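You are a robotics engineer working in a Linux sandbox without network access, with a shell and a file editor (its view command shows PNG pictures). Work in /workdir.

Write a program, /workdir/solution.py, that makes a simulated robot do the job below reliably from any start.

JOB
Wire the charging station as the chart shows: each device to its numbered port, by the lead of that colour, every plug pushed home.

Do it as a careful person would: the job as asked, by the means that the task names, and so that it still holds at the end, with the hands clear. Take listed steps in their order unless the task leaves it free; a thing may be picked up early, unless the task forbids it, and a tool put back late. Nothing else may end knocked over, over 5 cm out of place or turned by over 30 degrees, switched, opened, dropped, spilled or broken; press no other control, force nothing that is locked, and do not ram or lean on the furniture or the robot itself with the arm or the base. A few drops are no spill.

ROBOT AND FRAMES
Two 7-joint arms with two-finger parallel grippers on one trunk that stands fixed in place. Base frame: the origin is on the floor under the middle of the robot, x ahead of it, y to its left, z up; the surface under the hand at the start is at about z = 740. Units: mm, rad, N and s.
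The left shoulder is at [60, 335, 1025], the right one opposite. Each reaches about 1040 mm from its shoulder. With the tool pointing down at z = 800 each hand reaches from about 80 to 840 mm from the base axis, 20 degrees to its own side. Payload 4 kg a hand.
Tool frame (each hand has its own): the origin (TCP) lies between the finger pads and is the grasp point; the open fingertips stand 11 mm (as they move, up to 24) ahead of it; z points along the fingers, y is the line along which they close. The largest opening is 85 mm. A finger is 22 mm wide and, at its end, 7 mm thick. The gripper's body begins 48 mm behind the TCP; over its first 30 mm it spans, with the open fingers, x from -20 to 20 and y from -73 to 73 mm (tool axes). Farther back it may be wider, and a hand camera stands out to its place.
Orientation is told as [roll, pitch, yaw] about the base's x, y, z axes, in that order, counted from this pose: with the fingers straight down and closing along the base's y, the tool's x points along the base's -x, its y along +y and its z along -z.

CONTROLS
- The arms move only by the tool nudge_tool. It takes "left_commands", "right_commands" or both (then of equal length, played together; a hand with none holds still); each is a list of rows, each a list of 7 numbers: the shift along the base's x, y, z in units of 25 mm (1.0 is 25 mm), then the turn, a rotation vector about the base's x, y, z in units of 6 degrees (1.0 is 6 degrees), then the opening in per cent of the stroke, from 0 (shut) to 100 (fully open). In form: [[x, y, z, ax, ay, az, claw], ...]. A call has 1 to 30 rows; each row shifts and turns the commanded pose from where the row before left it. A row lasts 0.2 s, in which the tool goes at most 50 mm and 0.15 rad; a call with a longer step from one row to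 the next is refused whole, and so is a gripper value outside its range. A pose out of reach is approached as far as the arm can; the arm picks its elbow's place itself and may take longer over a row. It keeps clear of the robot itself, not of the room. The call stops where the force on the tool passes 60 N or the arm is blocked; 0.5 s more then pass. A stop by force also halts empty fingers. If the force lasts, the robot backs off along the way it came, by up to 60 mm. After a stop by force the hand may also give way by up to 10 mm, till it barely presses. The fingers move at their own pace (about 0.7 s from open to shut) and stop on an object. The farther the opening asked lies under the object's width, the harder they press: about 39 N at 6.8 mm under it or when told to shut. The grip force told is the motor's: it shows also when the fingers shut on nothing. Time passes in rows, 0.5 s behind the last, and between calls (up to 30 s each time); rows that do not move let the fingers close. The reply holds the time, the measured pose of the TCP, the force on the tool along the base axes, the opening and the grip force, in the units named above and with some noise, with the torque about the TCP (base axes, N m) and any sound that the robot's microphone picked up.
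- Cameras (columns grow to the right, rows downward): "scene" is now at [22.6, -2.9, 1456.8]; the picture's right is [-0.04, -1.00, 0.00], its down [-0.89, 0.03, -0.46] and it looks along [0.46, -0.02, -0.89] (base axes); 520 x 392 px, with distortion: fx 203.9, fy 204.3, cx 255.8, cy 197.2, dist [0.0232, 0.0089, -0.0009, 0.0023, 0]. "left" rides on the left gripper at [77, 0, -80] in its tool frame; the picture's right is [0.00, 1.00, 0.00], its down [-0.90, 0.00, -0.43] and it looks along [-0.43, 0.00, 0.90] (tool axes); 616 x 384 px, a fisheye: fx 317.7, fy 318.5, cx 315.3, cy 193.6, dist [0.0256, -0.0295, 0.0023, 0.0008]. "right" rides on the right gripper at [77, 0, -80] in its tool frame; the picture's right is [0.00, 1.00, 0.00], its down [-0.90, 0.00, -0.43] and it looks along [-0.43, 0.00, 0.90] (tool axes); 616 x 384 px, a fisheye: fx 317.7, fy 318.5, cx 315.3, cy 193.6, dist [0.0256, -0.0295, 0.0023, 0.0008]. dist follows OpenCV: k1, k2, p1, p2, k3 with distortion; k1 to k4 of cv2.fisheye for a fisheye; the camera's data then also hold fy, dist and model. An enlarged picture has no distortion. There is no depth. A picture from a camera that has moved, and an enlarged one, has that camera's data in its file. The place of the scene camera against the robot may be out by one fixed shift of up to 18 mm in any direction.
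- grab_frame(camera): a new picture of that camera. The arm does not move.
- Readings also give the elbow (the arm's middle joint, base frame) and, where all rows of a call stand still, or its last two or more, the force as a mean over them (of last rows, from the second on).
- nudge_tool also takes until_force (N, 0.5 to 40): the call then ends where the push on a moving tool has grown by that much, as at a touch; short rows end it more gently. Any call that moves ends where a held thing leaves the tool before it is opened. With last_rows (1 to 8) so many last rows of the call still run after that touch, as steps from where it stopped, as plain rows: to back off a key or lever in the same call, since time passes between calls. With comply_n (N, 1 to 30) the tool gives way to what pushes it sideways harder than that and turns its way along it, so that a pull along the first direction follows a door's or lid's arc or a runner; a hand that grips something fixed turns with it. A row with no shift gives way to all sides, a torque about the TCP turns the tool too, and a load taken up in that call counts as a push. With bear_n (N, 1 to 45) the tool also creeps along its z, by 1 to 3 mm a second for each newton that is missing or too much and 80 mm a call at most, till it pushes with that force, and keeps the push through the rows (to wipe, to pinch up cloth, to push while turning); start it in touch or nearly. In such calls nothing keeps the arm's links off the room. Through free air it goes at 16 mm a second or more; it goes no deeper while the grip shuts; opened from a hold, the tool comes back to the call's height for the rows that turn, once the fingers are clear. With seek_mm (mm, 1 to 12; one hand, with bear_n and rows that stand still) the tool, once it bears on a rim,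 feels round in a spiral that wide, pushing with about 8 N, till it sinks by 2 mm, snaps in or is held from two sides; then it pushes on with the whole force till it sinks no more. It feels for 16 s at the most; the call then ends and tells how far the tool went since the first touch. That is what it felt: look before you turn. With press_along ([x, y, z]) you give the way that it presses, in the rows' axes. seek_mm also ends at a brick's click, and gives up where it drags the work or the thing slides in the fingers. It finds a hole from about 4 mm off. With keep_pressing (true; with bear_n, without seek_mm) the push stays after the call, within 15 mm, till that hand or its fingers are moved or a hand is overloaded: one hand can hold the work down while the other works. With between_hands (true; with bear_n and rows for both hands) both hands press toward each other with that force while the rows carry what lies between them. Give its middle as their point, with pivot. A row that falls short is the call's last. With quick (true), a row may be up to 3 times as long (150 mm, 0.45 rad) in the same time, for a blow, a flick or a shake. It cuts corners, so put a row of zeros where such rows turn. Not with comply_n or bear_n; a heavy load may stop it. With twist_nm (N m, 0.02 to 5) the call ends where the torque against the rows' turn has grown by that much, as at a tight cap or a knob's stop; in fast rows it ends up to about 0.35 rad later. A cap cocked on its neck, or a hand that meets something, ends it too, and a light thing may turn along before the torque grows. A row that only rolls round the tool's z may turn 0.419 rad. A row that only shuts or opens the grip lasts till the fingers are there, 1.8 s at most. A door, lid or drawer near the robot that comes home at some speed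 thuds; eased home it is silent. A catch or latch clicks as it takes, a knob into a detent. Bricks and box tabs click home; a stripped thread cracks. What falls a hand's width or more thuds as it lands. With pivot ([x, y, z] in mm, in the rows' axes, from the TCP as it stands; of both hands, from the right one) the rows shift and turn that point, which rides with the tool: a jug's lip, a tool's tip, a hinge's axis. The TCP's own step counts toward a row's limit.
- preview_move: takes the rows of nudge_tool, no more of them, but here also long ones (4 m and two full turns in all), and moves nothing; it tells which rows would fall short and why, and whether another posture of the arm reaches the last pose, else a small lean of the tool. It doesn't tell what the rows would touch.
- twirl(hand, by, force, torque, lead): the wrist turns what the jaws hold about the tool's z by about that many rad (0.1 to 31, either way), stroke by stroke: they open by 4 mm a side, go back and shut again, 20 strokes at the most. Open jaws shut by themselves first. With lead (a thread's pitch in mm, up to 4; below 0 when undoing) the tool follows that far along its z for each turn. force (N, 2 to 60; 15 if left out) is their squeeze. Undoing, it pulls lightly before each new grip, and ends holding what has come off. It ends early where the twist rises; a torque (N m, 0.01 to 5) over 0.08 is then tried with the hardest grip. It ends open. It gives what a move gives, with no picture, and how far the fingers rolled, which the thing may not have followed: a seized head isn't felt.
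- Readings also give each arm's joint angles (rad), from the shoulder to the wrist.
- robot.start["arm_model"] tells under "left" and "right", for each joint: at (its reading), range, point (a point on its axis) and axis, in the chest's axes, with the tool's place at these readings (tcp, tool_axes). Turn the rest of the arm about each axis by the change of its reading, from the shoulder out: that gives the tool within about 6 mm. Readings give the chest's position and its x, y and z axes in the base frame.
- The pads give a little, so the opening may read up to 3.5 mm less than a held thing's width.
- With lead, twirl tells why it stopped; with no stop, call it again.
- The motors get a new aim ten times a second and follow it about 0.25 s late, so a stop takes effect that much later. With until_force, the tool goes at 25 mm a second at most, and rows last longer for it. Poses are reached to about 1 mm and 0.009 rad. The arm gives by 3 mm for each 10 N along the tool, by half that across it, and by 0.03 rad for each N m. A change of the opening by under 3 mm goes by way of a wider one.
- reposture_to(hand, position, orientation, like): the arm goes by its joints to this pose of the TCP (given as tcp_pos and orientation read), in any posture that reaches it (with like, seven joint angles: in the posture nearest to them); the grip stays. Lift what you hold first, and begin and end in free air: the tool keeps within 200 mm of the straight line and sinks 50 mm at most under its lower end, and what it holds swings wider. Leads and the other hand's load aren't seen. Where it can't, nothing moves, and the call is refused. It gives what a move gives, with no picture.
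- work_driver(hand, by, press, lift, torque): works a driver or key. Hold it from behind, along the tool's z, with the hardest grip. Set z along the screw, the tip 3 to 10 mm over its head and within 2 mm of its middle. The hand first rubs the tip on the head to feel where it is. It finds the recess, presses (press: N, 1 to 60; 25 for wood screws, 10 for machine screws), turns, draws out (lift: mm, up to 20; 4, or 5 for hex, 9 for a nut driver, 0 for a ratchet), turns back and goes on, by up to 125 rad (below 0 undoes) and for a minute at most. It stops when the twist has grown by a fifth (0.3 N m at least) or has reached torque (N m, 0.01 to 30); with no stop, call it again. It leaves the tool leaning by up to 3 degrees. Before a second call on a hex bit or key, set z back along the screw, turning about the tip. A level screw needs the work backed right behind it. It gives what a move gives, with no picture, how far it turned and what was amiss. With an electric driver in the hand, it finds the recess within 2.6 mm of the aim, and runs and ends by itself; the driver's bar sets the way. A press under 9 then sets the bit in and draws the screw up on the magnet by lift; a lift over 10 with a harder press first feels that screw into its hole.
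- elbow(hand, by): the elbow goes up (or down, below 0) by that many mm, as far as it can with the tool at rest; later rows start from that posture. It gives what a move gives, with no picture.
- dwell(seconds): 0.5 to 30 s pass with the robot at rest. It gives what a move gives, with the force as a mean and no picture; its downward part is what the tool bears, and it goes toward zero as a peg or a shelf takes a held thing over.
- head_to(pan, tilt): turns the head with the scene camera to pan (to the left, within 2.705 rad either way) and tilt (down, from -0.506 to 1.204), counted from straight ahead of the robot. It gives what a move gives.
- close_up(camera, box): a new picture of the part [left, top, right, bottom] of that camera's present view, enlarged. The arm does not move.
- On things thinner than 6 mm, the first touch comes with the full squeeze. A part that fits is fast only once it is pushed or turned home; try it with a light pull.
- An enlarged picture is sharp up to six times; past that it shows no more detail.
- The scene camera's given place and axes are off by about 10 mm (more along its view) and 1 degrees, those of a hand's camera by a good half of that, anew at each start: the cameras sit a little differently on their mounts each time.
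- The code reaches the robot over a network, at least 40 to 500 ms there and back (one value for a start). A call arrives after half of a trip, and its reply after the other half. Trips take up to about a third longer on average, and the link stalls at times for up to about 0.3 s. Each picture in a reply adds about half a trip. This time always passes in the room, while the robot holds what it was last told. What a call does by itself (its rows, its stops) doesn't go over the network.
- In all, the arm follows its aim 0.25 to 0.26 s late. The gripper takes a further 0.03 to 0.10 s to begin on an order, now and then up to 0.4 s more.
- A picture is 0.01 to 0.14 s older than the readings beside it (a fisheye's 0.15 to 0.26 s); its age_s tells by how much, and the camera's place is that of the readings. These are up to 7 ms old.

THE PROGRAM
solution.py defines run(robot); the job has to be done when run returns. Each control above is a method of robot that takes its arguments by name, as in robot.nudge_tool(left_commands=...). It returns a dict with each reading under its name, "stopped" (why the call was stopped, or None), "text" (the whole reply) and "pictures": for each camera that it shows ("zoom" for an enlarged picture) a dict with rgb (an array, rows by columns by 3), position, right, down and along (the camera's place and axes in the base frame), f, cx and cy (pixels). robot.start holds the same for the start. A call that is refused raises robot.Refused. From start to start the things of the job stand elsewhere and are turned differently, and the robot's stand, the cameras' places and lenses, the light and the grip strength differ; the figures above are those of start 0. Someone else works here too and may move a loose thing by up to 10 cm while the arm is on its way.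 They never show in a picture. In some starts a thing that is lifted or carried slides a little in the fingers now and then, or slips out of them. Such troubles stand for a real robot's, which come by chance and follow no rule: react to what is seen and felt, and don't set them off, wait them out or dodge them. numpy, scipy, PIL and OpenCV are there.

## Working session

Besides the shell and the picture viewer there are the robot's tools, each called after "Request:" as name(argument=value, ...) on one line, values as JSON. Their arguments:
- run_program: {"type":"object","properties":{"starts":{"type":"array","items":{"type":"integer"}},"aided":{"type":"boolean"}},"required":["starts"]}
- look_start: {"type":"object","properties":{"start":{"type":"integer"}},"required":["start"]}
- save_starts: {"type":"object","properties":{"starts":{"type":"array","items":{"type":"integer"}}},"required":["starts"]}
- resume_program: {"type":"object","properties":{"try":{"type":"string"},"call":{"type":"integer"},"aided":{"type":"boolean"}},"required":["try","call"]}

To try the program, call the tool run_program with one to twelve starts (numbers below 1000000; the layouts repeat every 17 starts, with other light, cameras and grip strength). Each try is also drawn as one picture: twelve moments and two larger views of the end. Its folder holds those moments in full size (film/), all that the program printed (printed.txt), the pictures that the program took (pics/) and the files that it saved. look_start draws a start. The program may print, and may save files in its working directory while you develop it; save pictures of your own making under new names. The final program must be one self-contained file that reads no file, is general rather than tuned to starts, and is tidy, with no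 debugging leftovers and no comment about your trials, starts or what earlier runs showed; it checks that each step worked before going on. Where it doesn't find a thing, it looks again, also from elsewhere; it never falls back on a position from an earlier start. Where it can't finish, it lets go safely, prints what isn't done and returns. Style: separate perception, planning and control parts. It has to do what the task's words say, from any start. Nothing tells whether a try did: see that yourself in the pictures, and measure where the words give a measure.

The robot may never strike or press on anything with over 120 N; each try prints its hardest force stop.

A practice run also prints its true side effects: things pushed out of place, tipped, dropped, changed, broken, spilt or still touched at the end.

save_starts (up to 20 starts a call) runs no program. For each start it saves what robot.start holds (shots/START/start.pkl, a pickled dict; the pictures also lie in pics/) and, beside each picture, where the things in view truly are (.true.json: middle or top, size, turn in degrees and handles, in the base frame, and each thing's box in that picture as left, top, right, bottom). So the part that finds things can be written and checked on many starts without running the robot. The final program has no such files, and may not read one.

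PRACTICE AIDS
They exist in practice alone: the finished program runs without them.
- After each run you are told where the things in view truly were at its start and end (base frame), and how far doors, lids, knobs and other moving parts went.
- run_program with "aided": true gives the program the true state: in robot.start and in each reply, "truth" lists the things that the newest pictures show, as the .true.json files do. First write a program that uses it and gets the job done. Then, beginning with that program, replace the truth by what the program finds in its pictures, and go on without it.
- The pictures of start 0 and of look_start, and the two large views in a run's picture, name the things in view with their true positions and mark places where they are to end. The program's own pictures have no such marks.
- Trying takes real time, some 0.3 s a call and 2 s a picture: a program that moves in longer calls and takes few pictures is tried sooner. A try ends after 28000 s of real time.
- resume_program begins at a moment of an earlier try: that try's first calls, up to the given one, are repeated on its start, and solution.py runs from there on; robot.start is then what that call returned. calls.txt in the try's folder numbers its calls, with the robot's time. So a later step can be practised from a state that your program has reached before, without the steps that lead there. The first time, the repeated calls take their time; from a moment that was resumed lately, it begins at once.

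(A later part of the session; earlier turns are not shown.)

View /workdir/tmp/a.png

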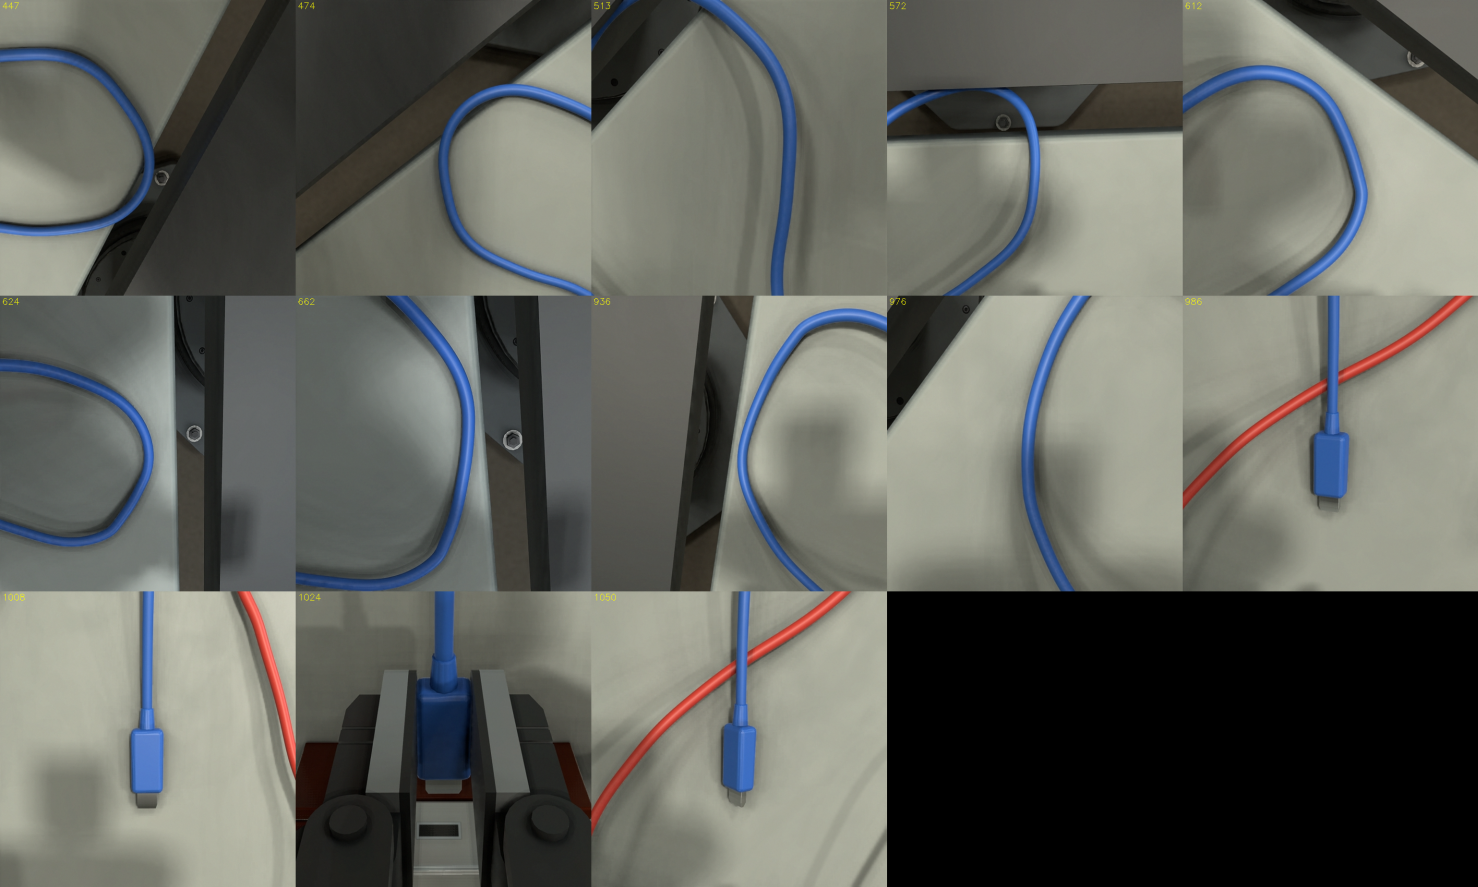

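View /workdir/tmp/b.png

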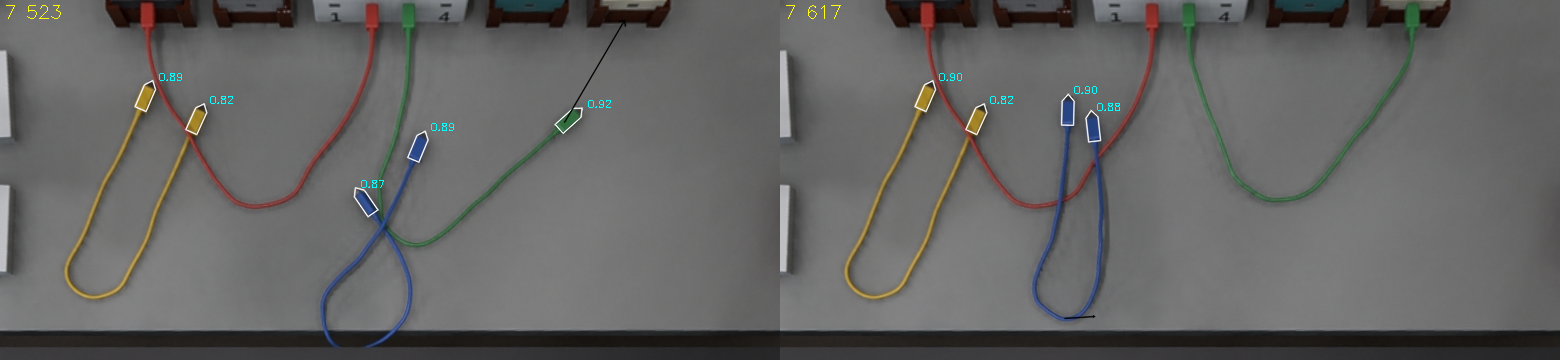

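```bash
cd /workdir; ls; wc -l solution.py dev/p*.py; cat dev/build.sh; cat dev/p80_job.py
```

```text
__pycache__
dev
pics
runs
shots
solution.py
start0
tmp
  1992 solution.py
    80 dev/p00_head.py
    98 dev/p10_camera.py
   115 dev/p20_ports.py
   168 dev/p30_leads.py
   103 dev/p40_chart.py
    53 dev/p50_held.py
   120 dev/p60_survey.py
   466 dev/p65_plan.py
   157 dev/p70_arm.py
   625 dev/p80_job.py
  3977 total
#!/bin/bash
# build.sh [extra files]: concatenates the parts (and extras) into solution.py
cd /workdir
python3 - "$@" <<'P'
import sys,glob
parts=[open(f).read().strip('\n') for f in sorted(glob.glob('dev/p[0-9]*_*.py'))+sys.argv[1:]]
open('solution.py','w').write('\n\n\n'.join(parts)+'\n')
P
python3 -m py_compile solution.py && wc -l solution.py

# ----------------------------------------------------------------------------
# Control: finding the station
# ----------------------------------------------------------------------------

HEAD_POSES = ((0.0, 1.0), (0.25, 0.9), (-0.25, 0.9), (0.0, 1.15), (0.0, 0.75))
# Viewpoints of a left hand: distance, elevation, and the tool's yaw, pitch and roll.
CHARGER_VIEWPOINTS = ((200, 0.62, 0.0, -0.55, 0.0), (185, 0.75, -0.25, -0.35, 0.0), (185, 0.75, 0.55, -0.35, 0.0),
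                      (185, 0.75, 0.0, -0.35, -0.3), (180, 0.86, 0.0, -0.08, 0.0))
DEVICE_VIEWPOINTS = ((175, 0.9, 0.0, -0.1, 0.0), (200, 0.55, 0.0, -0.6, 0.0), (190, 0.7, 0.3, -0.4, 0.0))


def face_corners(middle, yaw, width, height):
    return [middle + left * width / 2 * across(yaw) + up * height / 2 * UP for left in (-1, 1) for up in (-1, 1)]


def sight_charger(rig):
    """Finds the charger's ports with the scene camera; returns the close-up and their pixels in it."""
    for pan, tilt in HEAD_POSES:
        rig.turn_head(pan, tilt)
        area = rig.scene_close_up(place(patch((-230, 230), (-400, 400), 500), np.array([600, 0, TABLE_Z]), 0.0))
        for middle, yaw in charger_candidates(area)[:3]:
            view = rig.scene_close_up(place(patch((-90, 90), (-150, 150), 500), middle, yaw))
            for guess in sorted(STATION_YAWS, key=lambda guess: abs(guess - yaw / 2)):
                pixels = find_charger_ports(view, middle, guess, 45)
                if pixels is not None:
                    return view, pixels
    raise Trouble("the charger was not found")


def look_from(arm, target, station_yaw, viewpoint, width):
    """A close-up of the upright face round a target, or None if the arm cannot get to the viewpoint."""
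    distance, elevation, yaw, pitch, roll = viewpoint
    yaw = station_yaw + arm.side * yaw
    lens = target - distance * (np.cos(elevation) * heading(yaw) - np.sin(elevation) * UP)
    goal = pose(lens - tool_axes(arm.side * roll, pitch, yaw) @ CAMERA_IN_TOOL, yaw, pitch, arm.side * roll)
    if not arm.reaches(goal) or arm.move(goal, settle=2):
        return None
    return arm.look(face_corners(target, station_yaw, width, 90))


def calibrate_hand(arm, middle, yaw):
    """Corrects the hand camera's mount from several views of the charger; returns its ports' middle and yaw."""
    sightings = []
    for viewpoint in CHARGER_VIEWPOINTS:
        view = look_from(arm, middle, yaw, viewpoint, 190 if sightings else 230)
        pixels = view and find_charger_ports(view, middle, yaw, 15 if sightings else 45)
        if pixels is not None:
            if not sightings:
                middle, yaw = row_pose(view, pixels)
            sightings.append((view, pixels))
    for count in range(len(sightings), 2, -1):
        fits = [fit_charger(some, middle, yaw) for some in combinations(sightings, count)]
        fitted_middle, fitted_yaw, mount, miss = min(fits, key=lambda fit: fit[-1])
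        if miss < 1.5:
            arm.mount = mount
            return fitted_middle, fitted_yaw
    raise Trouble(f"the {arm.name} hand did not get a clear sight of the charger")


def find_device_ports(arm, middle, yaw):
    """The ports on the arm's side of the charger as (offset from `middle`, the device's colour)."""
    target = middle + arm.side * (CHARGER_SIZE[1] / 2 + STATION_HALF_WIDTH) / 2 * across(yaw)
    width = STATION_HALF_WIDTH - CHARGER_SIZE[1] / 2
    groups = []
    for viewpoint in DEVICE_VIEWPOINTS:
        view = look_from(arm, target, yaw, viewpoint, width + 20)
        for point, contrast in find_slots(view, target, yaw, (22, width), 6) if view else []:
            if contrast > 0.4:
                group = next((g for g in groups if abs((g[0][1] - point) @ across(yaw)) < 5), None)
                groups.append([(view, point)]) if group is None else group.append((view, point))
    ports = []
    for group in groups:
        if len(group) > 1:
            views, points = zip(*group)
            point, miss = triangulate(views, points)
            if miss < 1.5 and abs(point[2] - middle[2]) < 4:
                point = np.mean([view.hit(view.project(p), middle, UP) for view, p in group], axis=0)
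                ports.append((point - middle, face_colour(views[-1], point, yaw)))
    return ports


def find_wires(rig, middle, yaw):
    """Reads the chart, turning the head if need be."""
    home = rig.head
    try:
        for pan, tilt in (home, *HEAD_POSES[1:]):
            rig.turn_head(pan, tilt)
            for width in (720, 520):
                view = rig.scene_close_up(face_corners(chart_grid(middle, yaw).middle, yaw, width, 300))
                wires = read_chart(view, middle, yaw)
                if wires:
                    return wires
        raise Trouble("the chart could not be read")
    finally:
        rig.turn_head(*home)


def find_station(rig):
    """Measures all ports, reads the chart and registers the scene camera against the hands."""
    for arm in rig.arms.values():
        arm.park()
    view, pixels = sight_charger(rig)
    middle, yaw = row_pose(view, pixels)
    middles, devices = {}, []
    for arm in rig.arms.values():
        arm.claw = 100.0
        middle, yaw = calibrate_hand(arm, middle, yaw)
        middles[arm.name] = middle
        devices += find_device_ports(arm, middle, yaw)
        arm.park()
    if len(devices) != len(COLOURS):
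        raise Trouble(f"{len(devices)} device ports were found")
    devices.sort(key=lambda device: -device[0] @ across(yaw))
    leftward = devices[0][0] - devices[-1][0]
    station = Station(middles, float(np.arctan2(-leftward[0], leftward[1])), [])
    rig.scene_mount = fit_mount(view, pixels, port_row(station.middle, station.yaw, CHARGER_PITCH))

    wires = find_wires(rig, station.middle, station.yaw)
    numbered = port_row(np.zeros(3), station.yaw, CHARGER_PITCH)
    for wire, device in zip(wires, match_devices(wires, [shade for _, shade in devices])):
        station.ports += [Port(f"the charger's port {wire.number}", wire.colour, numbered[wire.number - 1]),
                          Port(f"device {device + 1} from the left", wire.colour, devices[device][0])]
    return station


def take_survey(rig, station):
    near, far = WORK_DEPTH
    halves = [sorted((-side * 30, side * (WORK_HALF_WIDTH + 10))) for side in SIDE.values()]
    views = [rig.scene_close_up(station.on_table(patch((near, far + 45), half, 900))) for half in halves]
    return Survey(station, views)


# ----------------------------------------------------------------------------
# Control: handling the plugs
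# ----------------------------------------------------------------------------

HOVER_Z = TABLE_Z + 120.0
CARRY_Z = TABLE_Z + 80.0
GRIP_Z = TABLE_Z + FINGER_REACH + 1.3
STAND_OFF = 12.0
TIP_AHEAD = BODY_LENGTH / 2 + NOSE_LENGTH
THINNEST = 0.5
TUG = 5.0
SEATING_FORCE = 6.0
PORT_OPENING = 21.0
TIPPING_ROLL = 0.8
# A lead held by its bend: the rise at which it hangs free, the least angle between the pinched cable and
# the legs as they are laid, the way up as (share of the shift, rise), and the way down as (distance ahead, rise).
HANGING = 255.0
LEAST_SLANT = 0.7
WAY_UP = ((0.0, 20), (0.27, 110), (0.82, 220))
WAY_DOWN = ((TOUCH_DOWN, 230), (200, 208), (130, 185), (70, 140), (25, 80), (3, 30), (0, 9))


def at_height(place_, z):
    """A point or a pose, moved up or down to z."""
    return np.array([*place_[:2], z, *place_[3:]])


class Handler:
    """Carries out moves with one arm."""

    def __init__(self, arm, station):
        self.arm, self.rig, self.station = arm, arm.rig, station
        self.grey = np.full(3, 120.0)
        self.below = GRIP_Z - TABLE_Z - BODY_HEIGHT / 2
        self.tipping_side = arm.side

    @property
    def holding(self):
        return self.arm.claw == 0 and self.arm.width > THINNEST

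    # The poses of a move

    def hover_pose(self, point, yaw):
        return pose(at_height(point + 47 * heading(yaw), HOVER_Z), yaw)

    def port_pose(self, port, depth, rise=0.0):
        """The hand with a held plug's tip `depth` inside the port."""
        ahead = (depth - TIP_AHEAD - GRIP_BEHIND) * heading(self.station.yaw)
        return pose(self.station.point(port, self.arm.name) + ahead + (self.below + rise) * UP, self.station.yaw)

    def laying_poses(self, grip, spot, turn):
        """Down on to a spot; a plug that is held by its cable is drawn straight on the way."""
        drag = (0.0 if grip.on_body else min(grip.reach, 50.0)) * heading(spot.yaw)
        return [pose(at_height(spot.point + share * drag, z), self.arm.wrist_yaw(spot.yaw + turn))
                for share, z in ((1.0, CARRY_Z), (0.6, GRIP_Z + 16), (0.0, GRIP_Z + 8))]

    def overhead(self, spot):
        """A point over the legs of a lead whose bend is at a spot, drawn in to where the hand gets high up."""
        shoulder = np.append(SHOULDER[self.arm.name], spot.point[2])
        away = spot.point + 110 * heading(spot.yaw) - shoulder
        return shoulder + unit(away) * min(np.linalg.norm(away), HIGH_REACH - 20)

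    def flight(self, point, yaw, bend, spot):
        """The poses that lift a lead which is held at a point near its bend, and those that lay it down on a spot.
        Held by a leg, it is laid with the hand turned aslant, or else one leg would come to stand on the other."""
        turn, off_middle = wrap(spot.yaw - bend.yaw), (point - bend.point) * [1, 1, 0]
        goal = spot.point + Rotation.from_rotvec(turn * UP).apply(off_middle)
        top, shift = HANGING + np.linalg.norm(off_middle), self.overhead(bend) - point
        slant = wrap(2 * (yaw - bend.yaw)) / 2
        if abs(slant) < LEAST_SLANT:
            turn += np.copysign(LEAST_SLANT, off_middle @ across(bend.yaw)) - slant
        up = [(point + share * shift, rise) for share, rise in (*WAY_UP, (1.0, top))]
        down = [(self.overhead(spot), top)]
        down += [(goal + ahead * heading(spot.yaw), rise) for ahead, rise in ((TOUCH_DOWN, top), *WAY_DOWN)]
        return [[pose(at_height(at, GRIP_Z + rise), course) for at, rise in way]
                for way, course in ((up, yaw), (down, yaw + turn))]

    def stroke(self, start, spot, turn):
        """Over a point, down to above the things that lie flat, and across to a spot."""
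        yaw = self.arm.wrist_yaw(spot.yaw + turn)
        stages = ((start, HOVER_Z), (start, GRIP_Z + 40), (start, GRIP_Z + 13), (spot.point, GRIP_Z + 11))
        return [pose(at_height(point, z), yaw) for point, z in stages]

    def turns(self, move):
        """The turns of the hand against a grip that suit a move, the easiest for the wrist first."""
        return sorted((0.0,) if move.port else (0.0, np.pi),
                      key=lambda turn: abs(self.arm.wrist_yaw(move.grip.yaw + turn) - self.arm.side))

    def can_do(self, move, spot, turn):
        if move.upright:
            return self.arm.reaches(*self.stroke(move.grip.point, spot, turn))
        yaw = self.arm.wrist_yaw(move.grip.yaw + turn)
        tighter = yaw - self.arm.side * 0.1
        way = [self.hover_pose(move.grip.point, yaw), pose(at_height(move.grip.point, GRIP_Z - 5), tighter),
               pose(at_height(move.grip.point, CARRY_Z), yaw)]
        if move.port:
            return self.arm.reaches(*way, self.port_pose(move.port, -45, 30), self.port_pose(move.port, 24))
        if move.bend:
            up, down = self.flight(move.grip.point, yaw, move.bend, spot)
            return self.arm.reaches(*way[:2], *up, *down, at_height(down[-1], GRIP_Z - 5))
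        return self.arm.reaches(*way, *self.laying_poses(move.grip, spot, turn))

    # Taking hold

    def look_down(self, point, yaw, size):
        """A fine map of the surroundings of a point, from right above it."""
        if not self.arm.approach(self.hover_pose(point, yaw), settle=2):
            raise Trouble(f"the {self.arm.name} arm was stopped on its way")
        view = self.arm.look(place(patch((-size / 2, size / 2), (-size / 2, size / 2), size), point, yaw))
        self.grey = table_grey(view.rgb)
        return TableMap(plan_grid(point, yaw, (size, size), 2.5), [view], 0.45)

    def check_grip(self, grip, turn, fixtures):
        """Looks at the lead from above and returns the grip as it has to be now."""
        colour = grip.end.colour
        level = TABLE_Z + (BODY_HEIGHT - 1 if grip.on_body else CABLE_WIDTH / 2)
        table = self.look_down(at_height(grip.point, level), self.arm.wrist_yaw(grip.yaw + turn), 100)
        points = {other: table.points_of(other, 0.4 if grip.on_body else 0.6)[::4] for other in COLOURS}
        own, others = points.pop(colour), np.vstack([fixtures, *points.values()])
        if grip.on_body:
            plugs = [plug for plug in table.plugs(colour) if np.linalg.norm(plug.centre - grip.end.point) < 18]
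            plug = min(plugs, key=lambda plug: np.linalg.norm(plug.centre - grip.end.point), default=None)
            if plug is None or np.cos(plug.yaw - grip.yaw) < 0.85:
                raise Trouble(f"the {colour} plug is not where it was seen")
            end = End(colour, plug, grip.end.line)
            forced = Grip(end, plug.centre - grip.reach * heading(plug.yaw), plug.yaw, BODY_OPENINGS[-1], grip.reach)
            fitting = body_grip(self.station, end, own, others, BODY_WIDTH + 1, grip.reach)
            grip = fitting or (forced if grip.crowded else None)
        else:
            near = own[np.linalg.norm((own - grip.point)[:, :2], axis=1) < 10]
            if len(near) < 20:
                raise Trouble(f"the {colour} cable is not where it was seen")
            point = near.mean(axis=0)
            grip = next((replace(grip, point=point, opening=opening) for opening in CABLE_OPENINGS
                         if fingers_fit(point, grip.yaw, opening, CABLE_WIDTH + 6, own, others)),
                        replace(grip, point=point) if grip.crowded else None)
        if grip is None:
            raise Trouble(f"there is no room for the fingers at the {colour} lead")
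        return grip

    def feel_down(self, goal):
        """Goes down towards a pose, and on till something is touched; returns whether it was."""
        near = shifted(goal, 9 * UP)
        return bool(self.arm.aim[2] > near[2] and self.arm.move(near, step=5, until_force=3)
                    or self.arm.move(shifted(goal, -9 * UP), step=1.5, until_force=3))
< truncated lines 309-334 >
... from the ports, and moves on with it; stops if the lead tugs."""
        start = self.arm.aim
        if self.station.local(start[:3])[0] > -50:
            start = shifted(start, 8 * UP - 20 * heading(self.station.yaw))
        self.arm.go(start, at_height(start, CARRY_Z), *waypoints, step=20, until_force=TUG)

    def lay(self, grip, spot, turn):
        arm = self.arm
        if not grip.on_body and self.station.local(grip.point)[0] > HAND_DEPTH[0] + 55:
            arm.go(shifted(arm.aim, 8 * UP - 35 * heading(grip.yaw)), step=20, until_force=TUG)
        self.carry(*self.laying_poses(grip, spot, turn))
        if grip.on_body and arm.width < (BODY_HEIGHT + BODY_WIDTH) / 2:
            self.tip_over()
        else:
            self.put_down()

    def lift_over(self, grip, bend, spot):
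        """Lifts a lead by its bend till it hangs free, and lays it out straight; returns whether it got to the spot.
        A lead that tugs goes back down the slant that it came up: lowered on to itself, it would kink."""
        arm = self.arm
        up, down = self.flight(grip.point, arm.aim[5], bend, spot)
        free = arm.approach(*up, step=20, until_force=TUG)
        if free:
            arm.approach(*down[:2], step=25, settle=4)
        way = down[2:] if free else [stage for stage in up[::-1] if stage[2] < arm.aim[2]]
        if way and arm.move(*way, step=18) == OUT_OF_REACH:
            arm.approach(way[-1], step=18)
        if not self.holding:
            raise Trouble(f"the {grip.end.colour} lead slipped out of the fingers")
        self.put_down()
        self.leave(grip.end.colour)
        return free

    def leave(self, colour):
        """Rises from a bend that was laid down.  A narrow loop may cling to a finger; then that turns edgeways."""
        arm, laid = self.arm, self.arm.aim
        point = at_height(laid[:3], TABLE_Z + CABLE_WIDTH / 2)
        for turn in (1.4, -1.4, 0.0):
            self.rise()
            if distance_to(self.look_down(point, laid[5], 80).points_of(colour, 0.6), point[None])[0] < 20:
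                return
            low = at_height(laid, GRIP_Z + 10)
            turned = pose(low[:3], laid[5] + turn)
            if arm.reaches(low, turned):
                arm.go(at_height(laid, HOVER_Z), low, turned, step=20, until_force=TUG)

    def put_down(self):
        self.feel_down(at_height(self.arm.aim, GRIP_Z))
        self.arm.set_opening(self.arm.width + 12)

    def tip_over(self):
        """Lets go of a plug that is held on its edge, so far rolled that it falls flat."""
        arm = self.arm
        for side in (self.tipping_side, -self.tipping_side):
            rolled = pose(at_height(arm.aim[:3] - side * 15 * across(arm.aim[5]), GRIP_Z + 20), arm.aim[5],
                          roll=side * TIPPING_ROLL)
            if arm.reaches(rolled, at_height(rolled, GRIP_Z - 5)):
                self.tipping_side = -side
                arm.go(at_height(arm.aim, GRIP_Z + 20), rolled)
                self.feel_down(at_height(rolled, GRIP_Z))
                arm.go(shifted(arm.aim, 4 * UP))
                arm.set_opening(arm.width + 10)
                arm.move(shifted(arm.aim, 20 * hand_axes(arm.aim)[:, 2]), step=5, until_force=TUG)
                return
        self.put_down()

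    def push_over(self, start, spot, turn):
        """Strokes an upright lead flat with the side of the shut fingers."""
        arm = self.arm
        *above, low, end = self.stroke(start, spot, turn)
        arm.claw = 0.0
        arm.go(*above)
        arm.take_out_error()
        stopped = arm.move(low, end, step=5, until_force=3)
        arm.move(at_height(arm.aim, CARRY_Z), step=10)
        return not stopped

    def rise(self):
        """Lifts the hand, and opens it wide as soon as it is above the cables, so that nothing stays in it."""
        arm = self.arm
        if arm.aim[2] < CARRY_Z:
            arm.move(at_height(arm.aim, arm.aim[2] + 22), step=5, until_force=3)
        arm.set_opening(max(arm.width, 46))
        arm.move(pose(at_height(arm.aim[:3], max(arm.aim[2], HOVER_Z)), arm.aim[5]), step=25)

    def withdraw(self):
        """Lifts the hand clear, laying down first what it may still hold, and parks it."""
        arm = self.arm
        if self.holding:
            depth = self.station.local(arm.aim[:3])[0]
            if depth > -85:
                arm.move(shifted(arm.aim, -(85 + depth) * heading(self.station.yaw)), step=5, until_force=2 * TUG)
            self.put_down()
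        self.rise()
        arm.park()

    # Plugging in

    def see_hold(self, colour):
        hand = self.arm.measured
        ahead, left, up = hand_axes(hand).T
        view = self.arm.look([hand[:3] + x * ahead + y * left - self.below * up for x in (-28, 55) for y in (-16, 16)])
        return view, measure_hold(view, hand, colour, self.below, self.grey)

    def line_up(self, port):
        """Sees the plug and the port in one picture.  Returns the pose that
        puts the tip in the port's mouth, or None if the plug sits badly."""
        arm, yaw = self.arm, self.station.yaw
        view, hold = self.see_hold(port.colour)
        if hold is None or not -0.16 < hold.pitch < 0.2 or not -4 < hold.ahead - GRIP_BEHIND < 5.5:
            return None
        mouth = at_height(self.station.point(port, arm.name), TABLE_Z + PORT_RISE)
        for point, contrast in find_slots(view, mouth, yaw, (15, 20), 1):
            if contrast > 0.3:
                mouth = view.hit(view.project(point), mouth, UP)
        tilt = hold.pitch if abs(hold.pitch) > 0.05 else 0.0
        tip = np.array([hold.ahead + TIP_AHEAD * np.cos(tilt), hold.left, -hold.below - TIP_AHEAD * np.sin(tilt)])
        return pose(mouth - hand_axes(pose(mouth, yaw, -tilt)) @ tip, yaw, -tilt)

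    def depth(self, mouth):
        return float((self.arm.measured[:3] - mouth[:3]) @ heading(self.station.yaw))

    def push_home(self, mouth):
        """Pushes till the plug snaps in or stands firm at its full depth; returns whether it did."""
        self.rig.sounds.clear()
        for force in (16.0, 21.0):
            way = (14 + 0.7 * force) * heading(self.station.yaw)
            self.arm.move(shifted(self.arm.aim, way), step=1.0, until_force=force)
            if self.rig.heard("snap"):
                return self.bear_on()
            if self.depth(mouth) < 2.5:
                return False
        return self.depth(mouth) > NOSE_LENGTH - 1.0 and self.bear_on()

    def bear_on(self):
        """Holds the plug against the bottom of its port, ready for the fingers to open; returns whether it is there."""
        forward = heading(self.station.yaw)
        for _ in range(6):
            self.arm.move(shifted(self.arm.aim, 1.5 * forward), settle=3)
            if self.arm.reading("ft_force") @ forward < -SEATING_FORCE:
                return True
        return False

    def release(self):
        """Opens the fingers while they bear on the plug, and then takes the push off."""
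        held = self.arm.measured
        self.arm.set_opening(max(PORT_OPENING, self.arm.width + 6))
        self.arm.move(shifted(held, -heading(self.station.yaw)))

    def insert(self, port):
        """Brings the held plug to the port and pushes it home; returns whether that worked."""
        arm, forward = self.arm, heading(self.station.yaw)
        centring = 0.25 * ((arm.camera().origin - arm.measured[:3]) @ across(arm.aim[5])) * across(self.station.yaw)
        self.carry(self.port_pose(port, -45, 30), self.port_pose(port, -STAND_OFF - 12))
        arm.go(shifted(self.port_pose(port, -STAND_OFF), centring), step=6, settle=2)
        for rise in (0.0, 1.7, -1.7):
            mouth = self.line_up(port)
            if mouth is None:
                return False
            mouth = shifted(mouth, rise * UP)
            arm.go(shifted(mouth, -5 * forward), step=4, settle=2)
            error = (arm.aim - arm.measured)[:3]
            arm.go(shifted(arm.aim, 2 * forward + error - (error @ forward) * forward), step=2)
            if self.push_home(mouth):
                return True
            arm.go(shifted(mouth, -STAND_OFF * forward + centring - rise * UP), step=4, settle=2)
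        return False

    # Whole moves

    def carry_out(self, move, spot, turn, planner):
        """Returns whether the move did what it was meant to."""
        if move.upright:
            return self.push_over(move.grip.point, spot, turn)
        self.arm.claw = move.grip.opening / STROKE * 100
        grip = self.check_grip(move.grip, turn, planner.survey.fixtures)
        square = self.take(grip, turn)
        if move.bend:
            return self.lift_over(grip, move.bend, spot)
        if move.port and square and self.insert(move.port):
            self.release()
            move.port.home = True
            return True
        if move.port:
            spot = next((spot for spot in planner.free_spots(move.grip, planner.before(move.port))
                         if self.arm.reaches(*self.laying_poses(grip, spot, turn))), None)
            if spot is None:
                raise Trouble("there is no room to lay the plug down")
        self.lay(grip, spot, turn)
        return move.port is None

    def inspect(self, port):
        """The plug in a port as seen from above, or None."""
        yaw = self.station.yaw
        seat = self.station.point(port, self.arm.name) - BODY_LENGTH / 2 * heading(yaw)
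        table = self.look_down(seat + (BODY_HEIGHT / 2 - 1) * UP, yaw, 80)
        fitting = [plug for plug in table.plugs(port.colour)
                   if np.linalg.norm((plug.centre - seat)[:2]) < 14 and np.cos(plug.yaw - yaw) > 0.85]
        return fitting[0] if fitting else None

    def make_sure(self, port):
        """Looks at a plug in its port and presses it home once more.  One that will not go home stays in the hand."""
        arm, yaw = self.arm, self.station.yaw
        arm.claw = PORT_OPENING / STROKE * 100
        plug = self.inspect(port)
        if plug is None:
            port.home = False
            raise Trouble(f"no {port.colour} plug shows in {port.name}")
        gap = (self.station.point(port, arm.name) - plug.centre) @ heading(yaw) - BODY_LENGTH / 2
        port.home = port.home and gap < 1.5 and abs(wrap(plug.yaw - yaw)) < 0.1
        grip = pose(at_height(plug.centre - GRIP_BEHIND * heading(yaw), GRIP_Z + PORT_RISE - BODY_HEIGHT / 2), yaw)
        arm.go(shifted(grip, 60 * UP), shifted(grip, 25 * UP), step=25)
        arm.take_out_error()
        arm.go(shifted(grip, 12 * UP), grip, step=4, settle=1, until_force=3)
        arm.set_opening(0)
        if abs(arm.width - BODY_WIDTH) < 2.5:
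            mouth = shifted(grip, (gap - NOSE_LENGTH - 1.0) * heading(yaw))
            port.home = self.bear_on() if port.home else self.push_home(mouth)
            if not port.home:
                raise Trouble(f"the {port.colour} plug does not go home in {port.name}")
        self.release()
        self.rise()


# ----------------------------------------------------------------------------
# The job
# ----------------------------------------------------------------------------

MOST_SEARCHES = 3
MOST_STEPS = 60


def attempt(action, *arguments):
    """Runs an action and returns its result, or False if it ran into trouble or a picture made no sense."""
    try:
        return action(*arguments)
    except (Trouble, ValueError, IndexError) as trouble:
        print(f"Setback: {trouble}.")
        return False


class Job:
    """Shares the planner's moves out between the hands."""

    def __init__(self, rig, station):
        self.rig, self.station = rig, station
        self.planner = Planner(station)
        self.handlers = [Handler(arm, station) for arm in rig.arms.values()]
        self.other_views = list(HEAD_POSES[1:])
        self.checked = False

    def nearest_first(self, *points):
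        return sorted(self.handlers, key=lambda handler: max(
            np.linalg.norm(point[:2] - SHOULDER[handler.arm.name]) for point in points))

    def choose(self, survey):
        """The planner's best move that a hand can reach, as (handler, move, spot, turn of the hand)."""
        for move in self.planner.moves(survey):
            for spot in [None] if move.port else move.spots:
                goal = self.station.point(move.port) if move.port else spot.point
                for handler in self.nearest_first(move.grip.point, goal):
                    for turn in handler.turns(move):
                        if handler.can_do(move, spot, turn):
                            return handler, move, spot, turn
        return None

    def check_ports(self, ports):
        for handler in self.handlers:
            own = [port for port in ports if self.nearest_first(self.station.point(port))[0] is handler]
            for port in sorted(own, key=lambda port: -handler.arm.side * port.offset @ across(self.station.yaw)):
                if attempt(handler.make_sure, port) is False:
                    attempt(handler.withdraw)
            attempt(handler.arm.park)

    def step(self):
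        """Looks and does one thing; returns whether all plugs have been seen to be home, or nothing is left to try."""
        survey = take_survey(self.rig, self.station)
        if all(port.home for port in self.station.ports):
            if self.checked:
                return True
            self.check_ports(self.station.ports)
            self.checked = True
            return False
        self.checked = False
        unsure = [port for port in self.station.ports if port.occupied and not port.home]
        choice = attempt(self.choose, survey)
        if choice:
            handler, move, spot, turn = choice
            self.planner.note(move, spot, attempt(handler.carry_out, move, spot, turn, self.planner))
            attempt(handler.withdraw)
        elif unsure:
            self.check_ports(unsure)
        elif self.other_views:
            self.rig.turn_head(*self.other_views.pop(0))
            self.planner.setbacks.clear()
        else:
            return True
        return False

    def work(self):
        """Returns the ports whose plugs are not home in the end."""
        for _ in range(MOST_STEPS):
            if attempt(self.step):
                break
        for handler in self.handlers:
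            if handler.holding:
                attempt(handler.withdraw)
        return [port for port in self.station.ports if not port.home]


def run(robot):
    rig = Rig(robot)
    for _ in range(MOST_SEARCHES):
        station = attempt(find_station, rig)
        if station:
            undone = [f"the {port.colour} plug is not home in {port.name}" for port in Job(rig, station).work()]
            break
    else:
        for arm in rig.arms.values():
            attempt(arm.park)
        undone = ["the station was not made out, so nothing is wired"]
    print(f"Not done: {'; '.join(undone)}." if undone else "All eight plugs are home.")
```

```bash
cd /workdir; cat dev/p70_arm.py; sed -n 300,340p dev/p80_job.py; cat dev/p00_head.py
```

```text
# ----------------------------------------------------------------------------
# Control: the robot and its arms
# ----------------------------------------------------------------------------

OUT_OF_REACH = "out of reach"


class Trouble(Exception):
    """A step did not work; the program looks again and plans anew."""


def pose(position, yaw=0.0, pitch=0.0, roll=0.0):
    return np.array([*position, roll, pitch, yaw], float)


def shifted(base, shift):
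    return base + np.array([*shift, 0.0, 0.0, 0.0])


class Rig:
    """The robot with its latest readings."""

    def __init__(self, robot):
        self.robot = robot
        self.readings = dict(robot.start)
        self.sounds = []
        self.arms = {name: Arm(self, name) for name in HANDS}
        self.scene_mount = np.zeros(6)
        self.head = self.scene = None

    def call(self, control, **arguments):
        try:
            reply = getattr(self.robot, control)(**arguments)
        except self.robot.Refused as refusal:
            raise Trouble(f"{control} was refused: {refusal}") from refusal
        self.readings.update(reply)
        self.sounds += [line for line in reply["text"].splitlines() if line.startswith("heard")]
        return reply

    def heard(self, sound):
        return any(sound in line for line in self.sounds)

    def enlarge(self, camera, whole, points, mount):
        """A close-up of the part of the view `whole` that holds the points."""
        pixels = whole.project(points)
        size = np.array(whole.picture["rgb"].shape[1::-1])
        low = np.clip(pixels.min(axis=0), 0, size - 40)
        high = np.clip(pixels.max(axis=0), low + 40, size)
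        reply = self.call("close_up", camera=camera, box=[int(round(edge)) for edge in (*low, *high)])
        return View(reply["pictures"]["zoom"], mount)

    def turn_head(self, pan, tilt):
        if self.head != (pan, tilt):
            self.call("head_to", pan=pan, tilt=tilt)
            self.call("dwell", seconds=0.5)
            self.head, self.scene = (pan, tilt), self.call("grab_frame", camera="scene")["pictures"]["scene"]

    def scene_close_up(self, points):
        return self.enlarge("scene", View(self.scene, self.scene_mount), points, self.scene_mount)


class Arm:
    """One arm.  Poses are [x, y, z, roll, pitch, yaw]; the yaw is not wrapped,
    so that the wrist turns the way on which it has room."""

    def __init__(self, rig, name):
        self.rig, self.name, self.side = rig, name, SIDE[name]
        self.mount = np.zeros(6)
        self.aim = self.measured_near(self.side * WRIST_MIDDLE)
        self.claw = self.width / STROKE * 100

    def reading(self, key):
        return np.array(self.rig.readings[f"{self.name}_{key}"], float)

    def measured_near(self, yaw):
        """The measured pose, its yaw within half a turn of the given one."""
        now = np.concatenate([self.reading("tcp_pos"), self.reading("orientation")])
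        now[5] = yaw + wrap(now[5] - yaw)
        return now

    @property
    def measured(self):
        return self.measured_near(self.aim[5])

    @property
    def width(self):
        return float(self.reading("grip_width"))

    def wrist_yaw(self, yaw):
        return self.side * WRIST_MIDDLE + wrap(yaw - self.side * WRIST_MIDDLE)

    def rows(self, waypoints, step, turn):
        rows, start = [], self.aim
        for goal in waypoints:
            count = int(np.ceil(max(np.linalg.norm(goal[:3] - start[:3]) / step,
                                    np.linalg.norm(goal[3:] - start[3:]) / turn, 1)))
            way = np.linspace(start, goal, count + 1)
            for before, after in zip(way, way[1:]):
                rotation = Rotation.from_matrix(tool_axes(*after[3:]) @ tool_axes(*before[3:]).T)
                rows.append([*((after[:3] - before[:3]) / 25), *(np.degrees(rotation.as_rotvec()) / 6),
                             np.clip(self.claw, 0, 100)])
            start = goal
        return [[float(value) for value in row] for row in rows]

    def move(self, *waypoints, step=40.0, settle=0, **options):
        """Goes through the waypoints; returns why it was stopped, or None."""
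        rows = self.rows([*waypoints, *[waypoints[-1]] * settle], step, 0.13)
        for first in range(0, len(rows), 30):
            reply = self.rig.call("nudge_tool", **{f"{self.name}_commands": rows[first:first + 30]}, **options)
            if reply["stopped"] or OUT_OF_REACH in reply["text"]:
                self.aim = self.measured
                return reply["stopped"] or OUT_OF_REACH
        self.aim = waypoints[-1]
        return None

    def go(self, *waypoints, **options):
        """A move that has to arrive."""
        stopped = self.move(*waypoints, **options)
        if stopped:
            raise Trouble(f"the {self.name} arm did not arrive: {stopped}")

    def approach(self, *waypoints, **options):
        """A move that may fall short of its poses; returns whether nothing else than the arm's reach held it back."""
        return self.move(*waypoints, **options) in (None, OUT_OF_REACH)

    def take_out_error(self):
        """Counts the next move from where the hand really is; for a hand in free air."""
        self.aim = np.concatenate([self.measured[:3], self.aim[3:]])

    def set_opening(self, millimetres):
        self.claw = millimetres / STROKE * 100
        self.move(self.aim, settle=2)

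    def reaches(self, *waypoints):
        rows = self.rows(waypoints, 200.0, 0.8)
        return "every row is in reach" in self.rig.call("preview_move", **{f"{self.name}_commands": rows})["text"]

    def park(self):
        """Takes the arm out of the scene camera's view, in a posture from which it reaches the most."""
        goal = pose(PARK_POSITION * [1, self.side, 1], self.side * PARK_YAW)
        if self.move(goal) or np.abs(self.reading("joint angles") - PARK_JOINTS).max() > 0.8:
            self.rig.call("reposture_to", hand=self.name, position=goal[:3].tolist(), orientation=goal[3:].tolist(),
                          like=PARK_JOINTS)
            self.aim = self.measured_near(goal[5])

    def camera(self):
        """The hand camera's whole view from where the arm stands, without a picture."""
        now = self.measured
        axes = tool_axes(*now[3:])
        right, down, along = (axes @ CAMERA_AXES_IN_TOOL).T
        picture = dict(self.rig.robot.start["pictures"][self.name], position=now[:3] + axes @ CAMERA_IN_TOOL,
                       right=right, down=down, along=along)
        return View(picture, self.mount)

    def look(self, points):
        return self.rig.enlarge(self.name, self.camera(), points, self.mount)

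    # Laying down

    def carry(self, *waypoints):
        """Lifts what is held, away from the ports, and moves on with it; stops if the lead tugs."""
        start = self.arm.aim
        if self.station.local(start[:3])[0] > -50:
            start = shifted(start, 8 * UP - 20 * heading(self.station.yaw))
        self.arm.go(start, at_height(start, CARRY_Z), *waypoints, step=20, until_force=TUG)

    def lay(self, grip, spot, turn):
        arm = self.arm
        if not grip.on_body and self.station.local(grip.point)[0] > HAND_DEPTH[0] + 55:
            arm.go(shifted(arm.aim, 8 * UP - 35 * heading(grip.yaw)), step=20, until_force=TUG)
        self.carry(*self.laying_poses(grip, spot, turn))
        if grip.on_body and arm.width < (BODY_HEIGHT + BODY_WIDTH) / 2:
            self.tip_over()
        else:
            self.put_down()

    def lift_over(self, grip, bend, spot):
        """Lifts a lead by its bend till it hangs free, and lays it out straight; returns whether it got to the spot.
        A lead that tugs goes back down the slant that it came up: lowered on to itself, it would kink."""
        arm = self.arm
        up, down = self.flight(grip.point, arm.aim[5], bend, spot)
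        free = arm.approach(*up, step=20, until_force=TUG)
        if free:
            arm.approach(*down[:2], step=25, settle=4)
        way = down[2:] if free else [stage for stage in up[::-1] if stage[2] < arm.aim[2]]
        if way and arm.move(*way, step=18) == OUT_OF_REACH:
            arm.approach(way[-1], step=18)
        if not self.holding:
            raise Trouble(f"the {grip.end.colour} lead slipped out of the fingers")
        self.put_down()
        self.leave(grip.end.colour)
        return free

    def leave(self, colour):
        """Rises from a bend that was laid down.  A narrow loop may cling to a finger; then that turns edgeways."""
        arm, laid = self.arm, self.arm.aim
        point = at_height(laid[:3], TABLE_Z + CABLE_WIDTH / 2)
"""Wires the charging station as its chart shows.

Perception turns pictures into the chart's wiring and into ports, plugs and
cables; planning picks the next move so that the leads do not tangle; control
carries the moves out and checks each one by sight, sound and feel.
Units: mm, rad, N.
"""
from dataclasses import dataclass, field, replace
from itertools import combinations

import cv2
import numpy as np
from scipy import ndimage
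from scipy.optimize import least_squares, linear_sum_assignment, minimize
from scipy.spatial import cKDTree
from scipy.spatial.transform import Rotation

# ----------------------------------------------------------------------------
# The robot and the shapes of the things
# ----------------------------------------------------------------------------

HANDS = ("left", "right")
SIDE = {"left": 1.0, "right": -1.0}
SHOULDER = {"left": np.array([60.0, 335.0]), "right": np.array([60.0, -335.0])}
TOOL_DOWN = np.diag([-1.0, 1.0, -1.0])
CAMERA_IN_TOOL = np.array([77.0, 0.0, -80.0])
CAMERA_AXES_IN_TOOL = np.array([[0.0, -0.9026, -0.4305], [1.0, 0.0, 0.0], [0.0, -0.4305, 0.9026]])
FINGER_REACH = 23.9
FINGER_WIDTH = 22.0
FINGER_THICKNESS = 7.0
STROKE = 85.0
WRIST_MIDDLE = np.radians(90)
# How far from its shoulder a hand that points down can be: near the table, and at the shoulder's height.
LOW_REACH, HIGH_REACH = (242.0, 725.0), 662.0
PARK_POSITION, PARK_YAW = np.array([320.0, 540.0, 990.0]), 0.6
PARK_JOINTS = [-1.7, 0.6, -1.6, 1.9, 0.6, 1.3, 2.5]
UP = np.array([0.0, 0.0, 1.0])

TABLE_Z = 740.0
COLOURS = ("red", "yellow", "green", "blue")
BODY_LENGTH, BODY_WIDTH, BODY_HEIGHT = 24.0, 12.0, 8.0
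BODY_ROUNDING = 0.65
NOSE_LENGTH = 7.0
CABLE_WIDTH = 4.0
LEAD_LENGTH = 400.0
PORT_SIZE = (9.0, 3.4)
PORT_RISE = 28.0
CHARGER_PORTS = 4
CHARGER_PITCH = 36.0
CHARGER_SIZE = (75.0, 150.0, 50.0)
CHART_BEHIND = 175.0
STATION_HALF_WIDTH = 290.0
STATION_YAWS = np.linspace(-0.45, 0.45, 7)

# From the ports' faces: the part of the table that is watched, where plugs are laid and where fingers may come down.
WORK_DEPTH, WORK_HALF_WIDTH = (-400.0, -8.0), 430.0
PLUG_DEPTH = (-258.0, -66.0)
HAND_DEPTH = (-298.0, -60.0)


def heading(yaw):
    return np.array([np.cos(yaw), np.sin(yaw), 0.0])


def across(yaw):
    return np.array([-np.sin(yaw), np.cos(yaw), 0.0])


def wrap(angle):
    return (angle + np.pi) % (2 * np.pi) - np.pi


def unit(vector):
    return vector / max(np.linalg.norm(vector), 1e-9)


def tool_axes(roll, pitch, yaw):
    return Rotation.from_euler("xyz", [roll, pitch, yaw]).as_matrix() @ TOOL_DOWN
```

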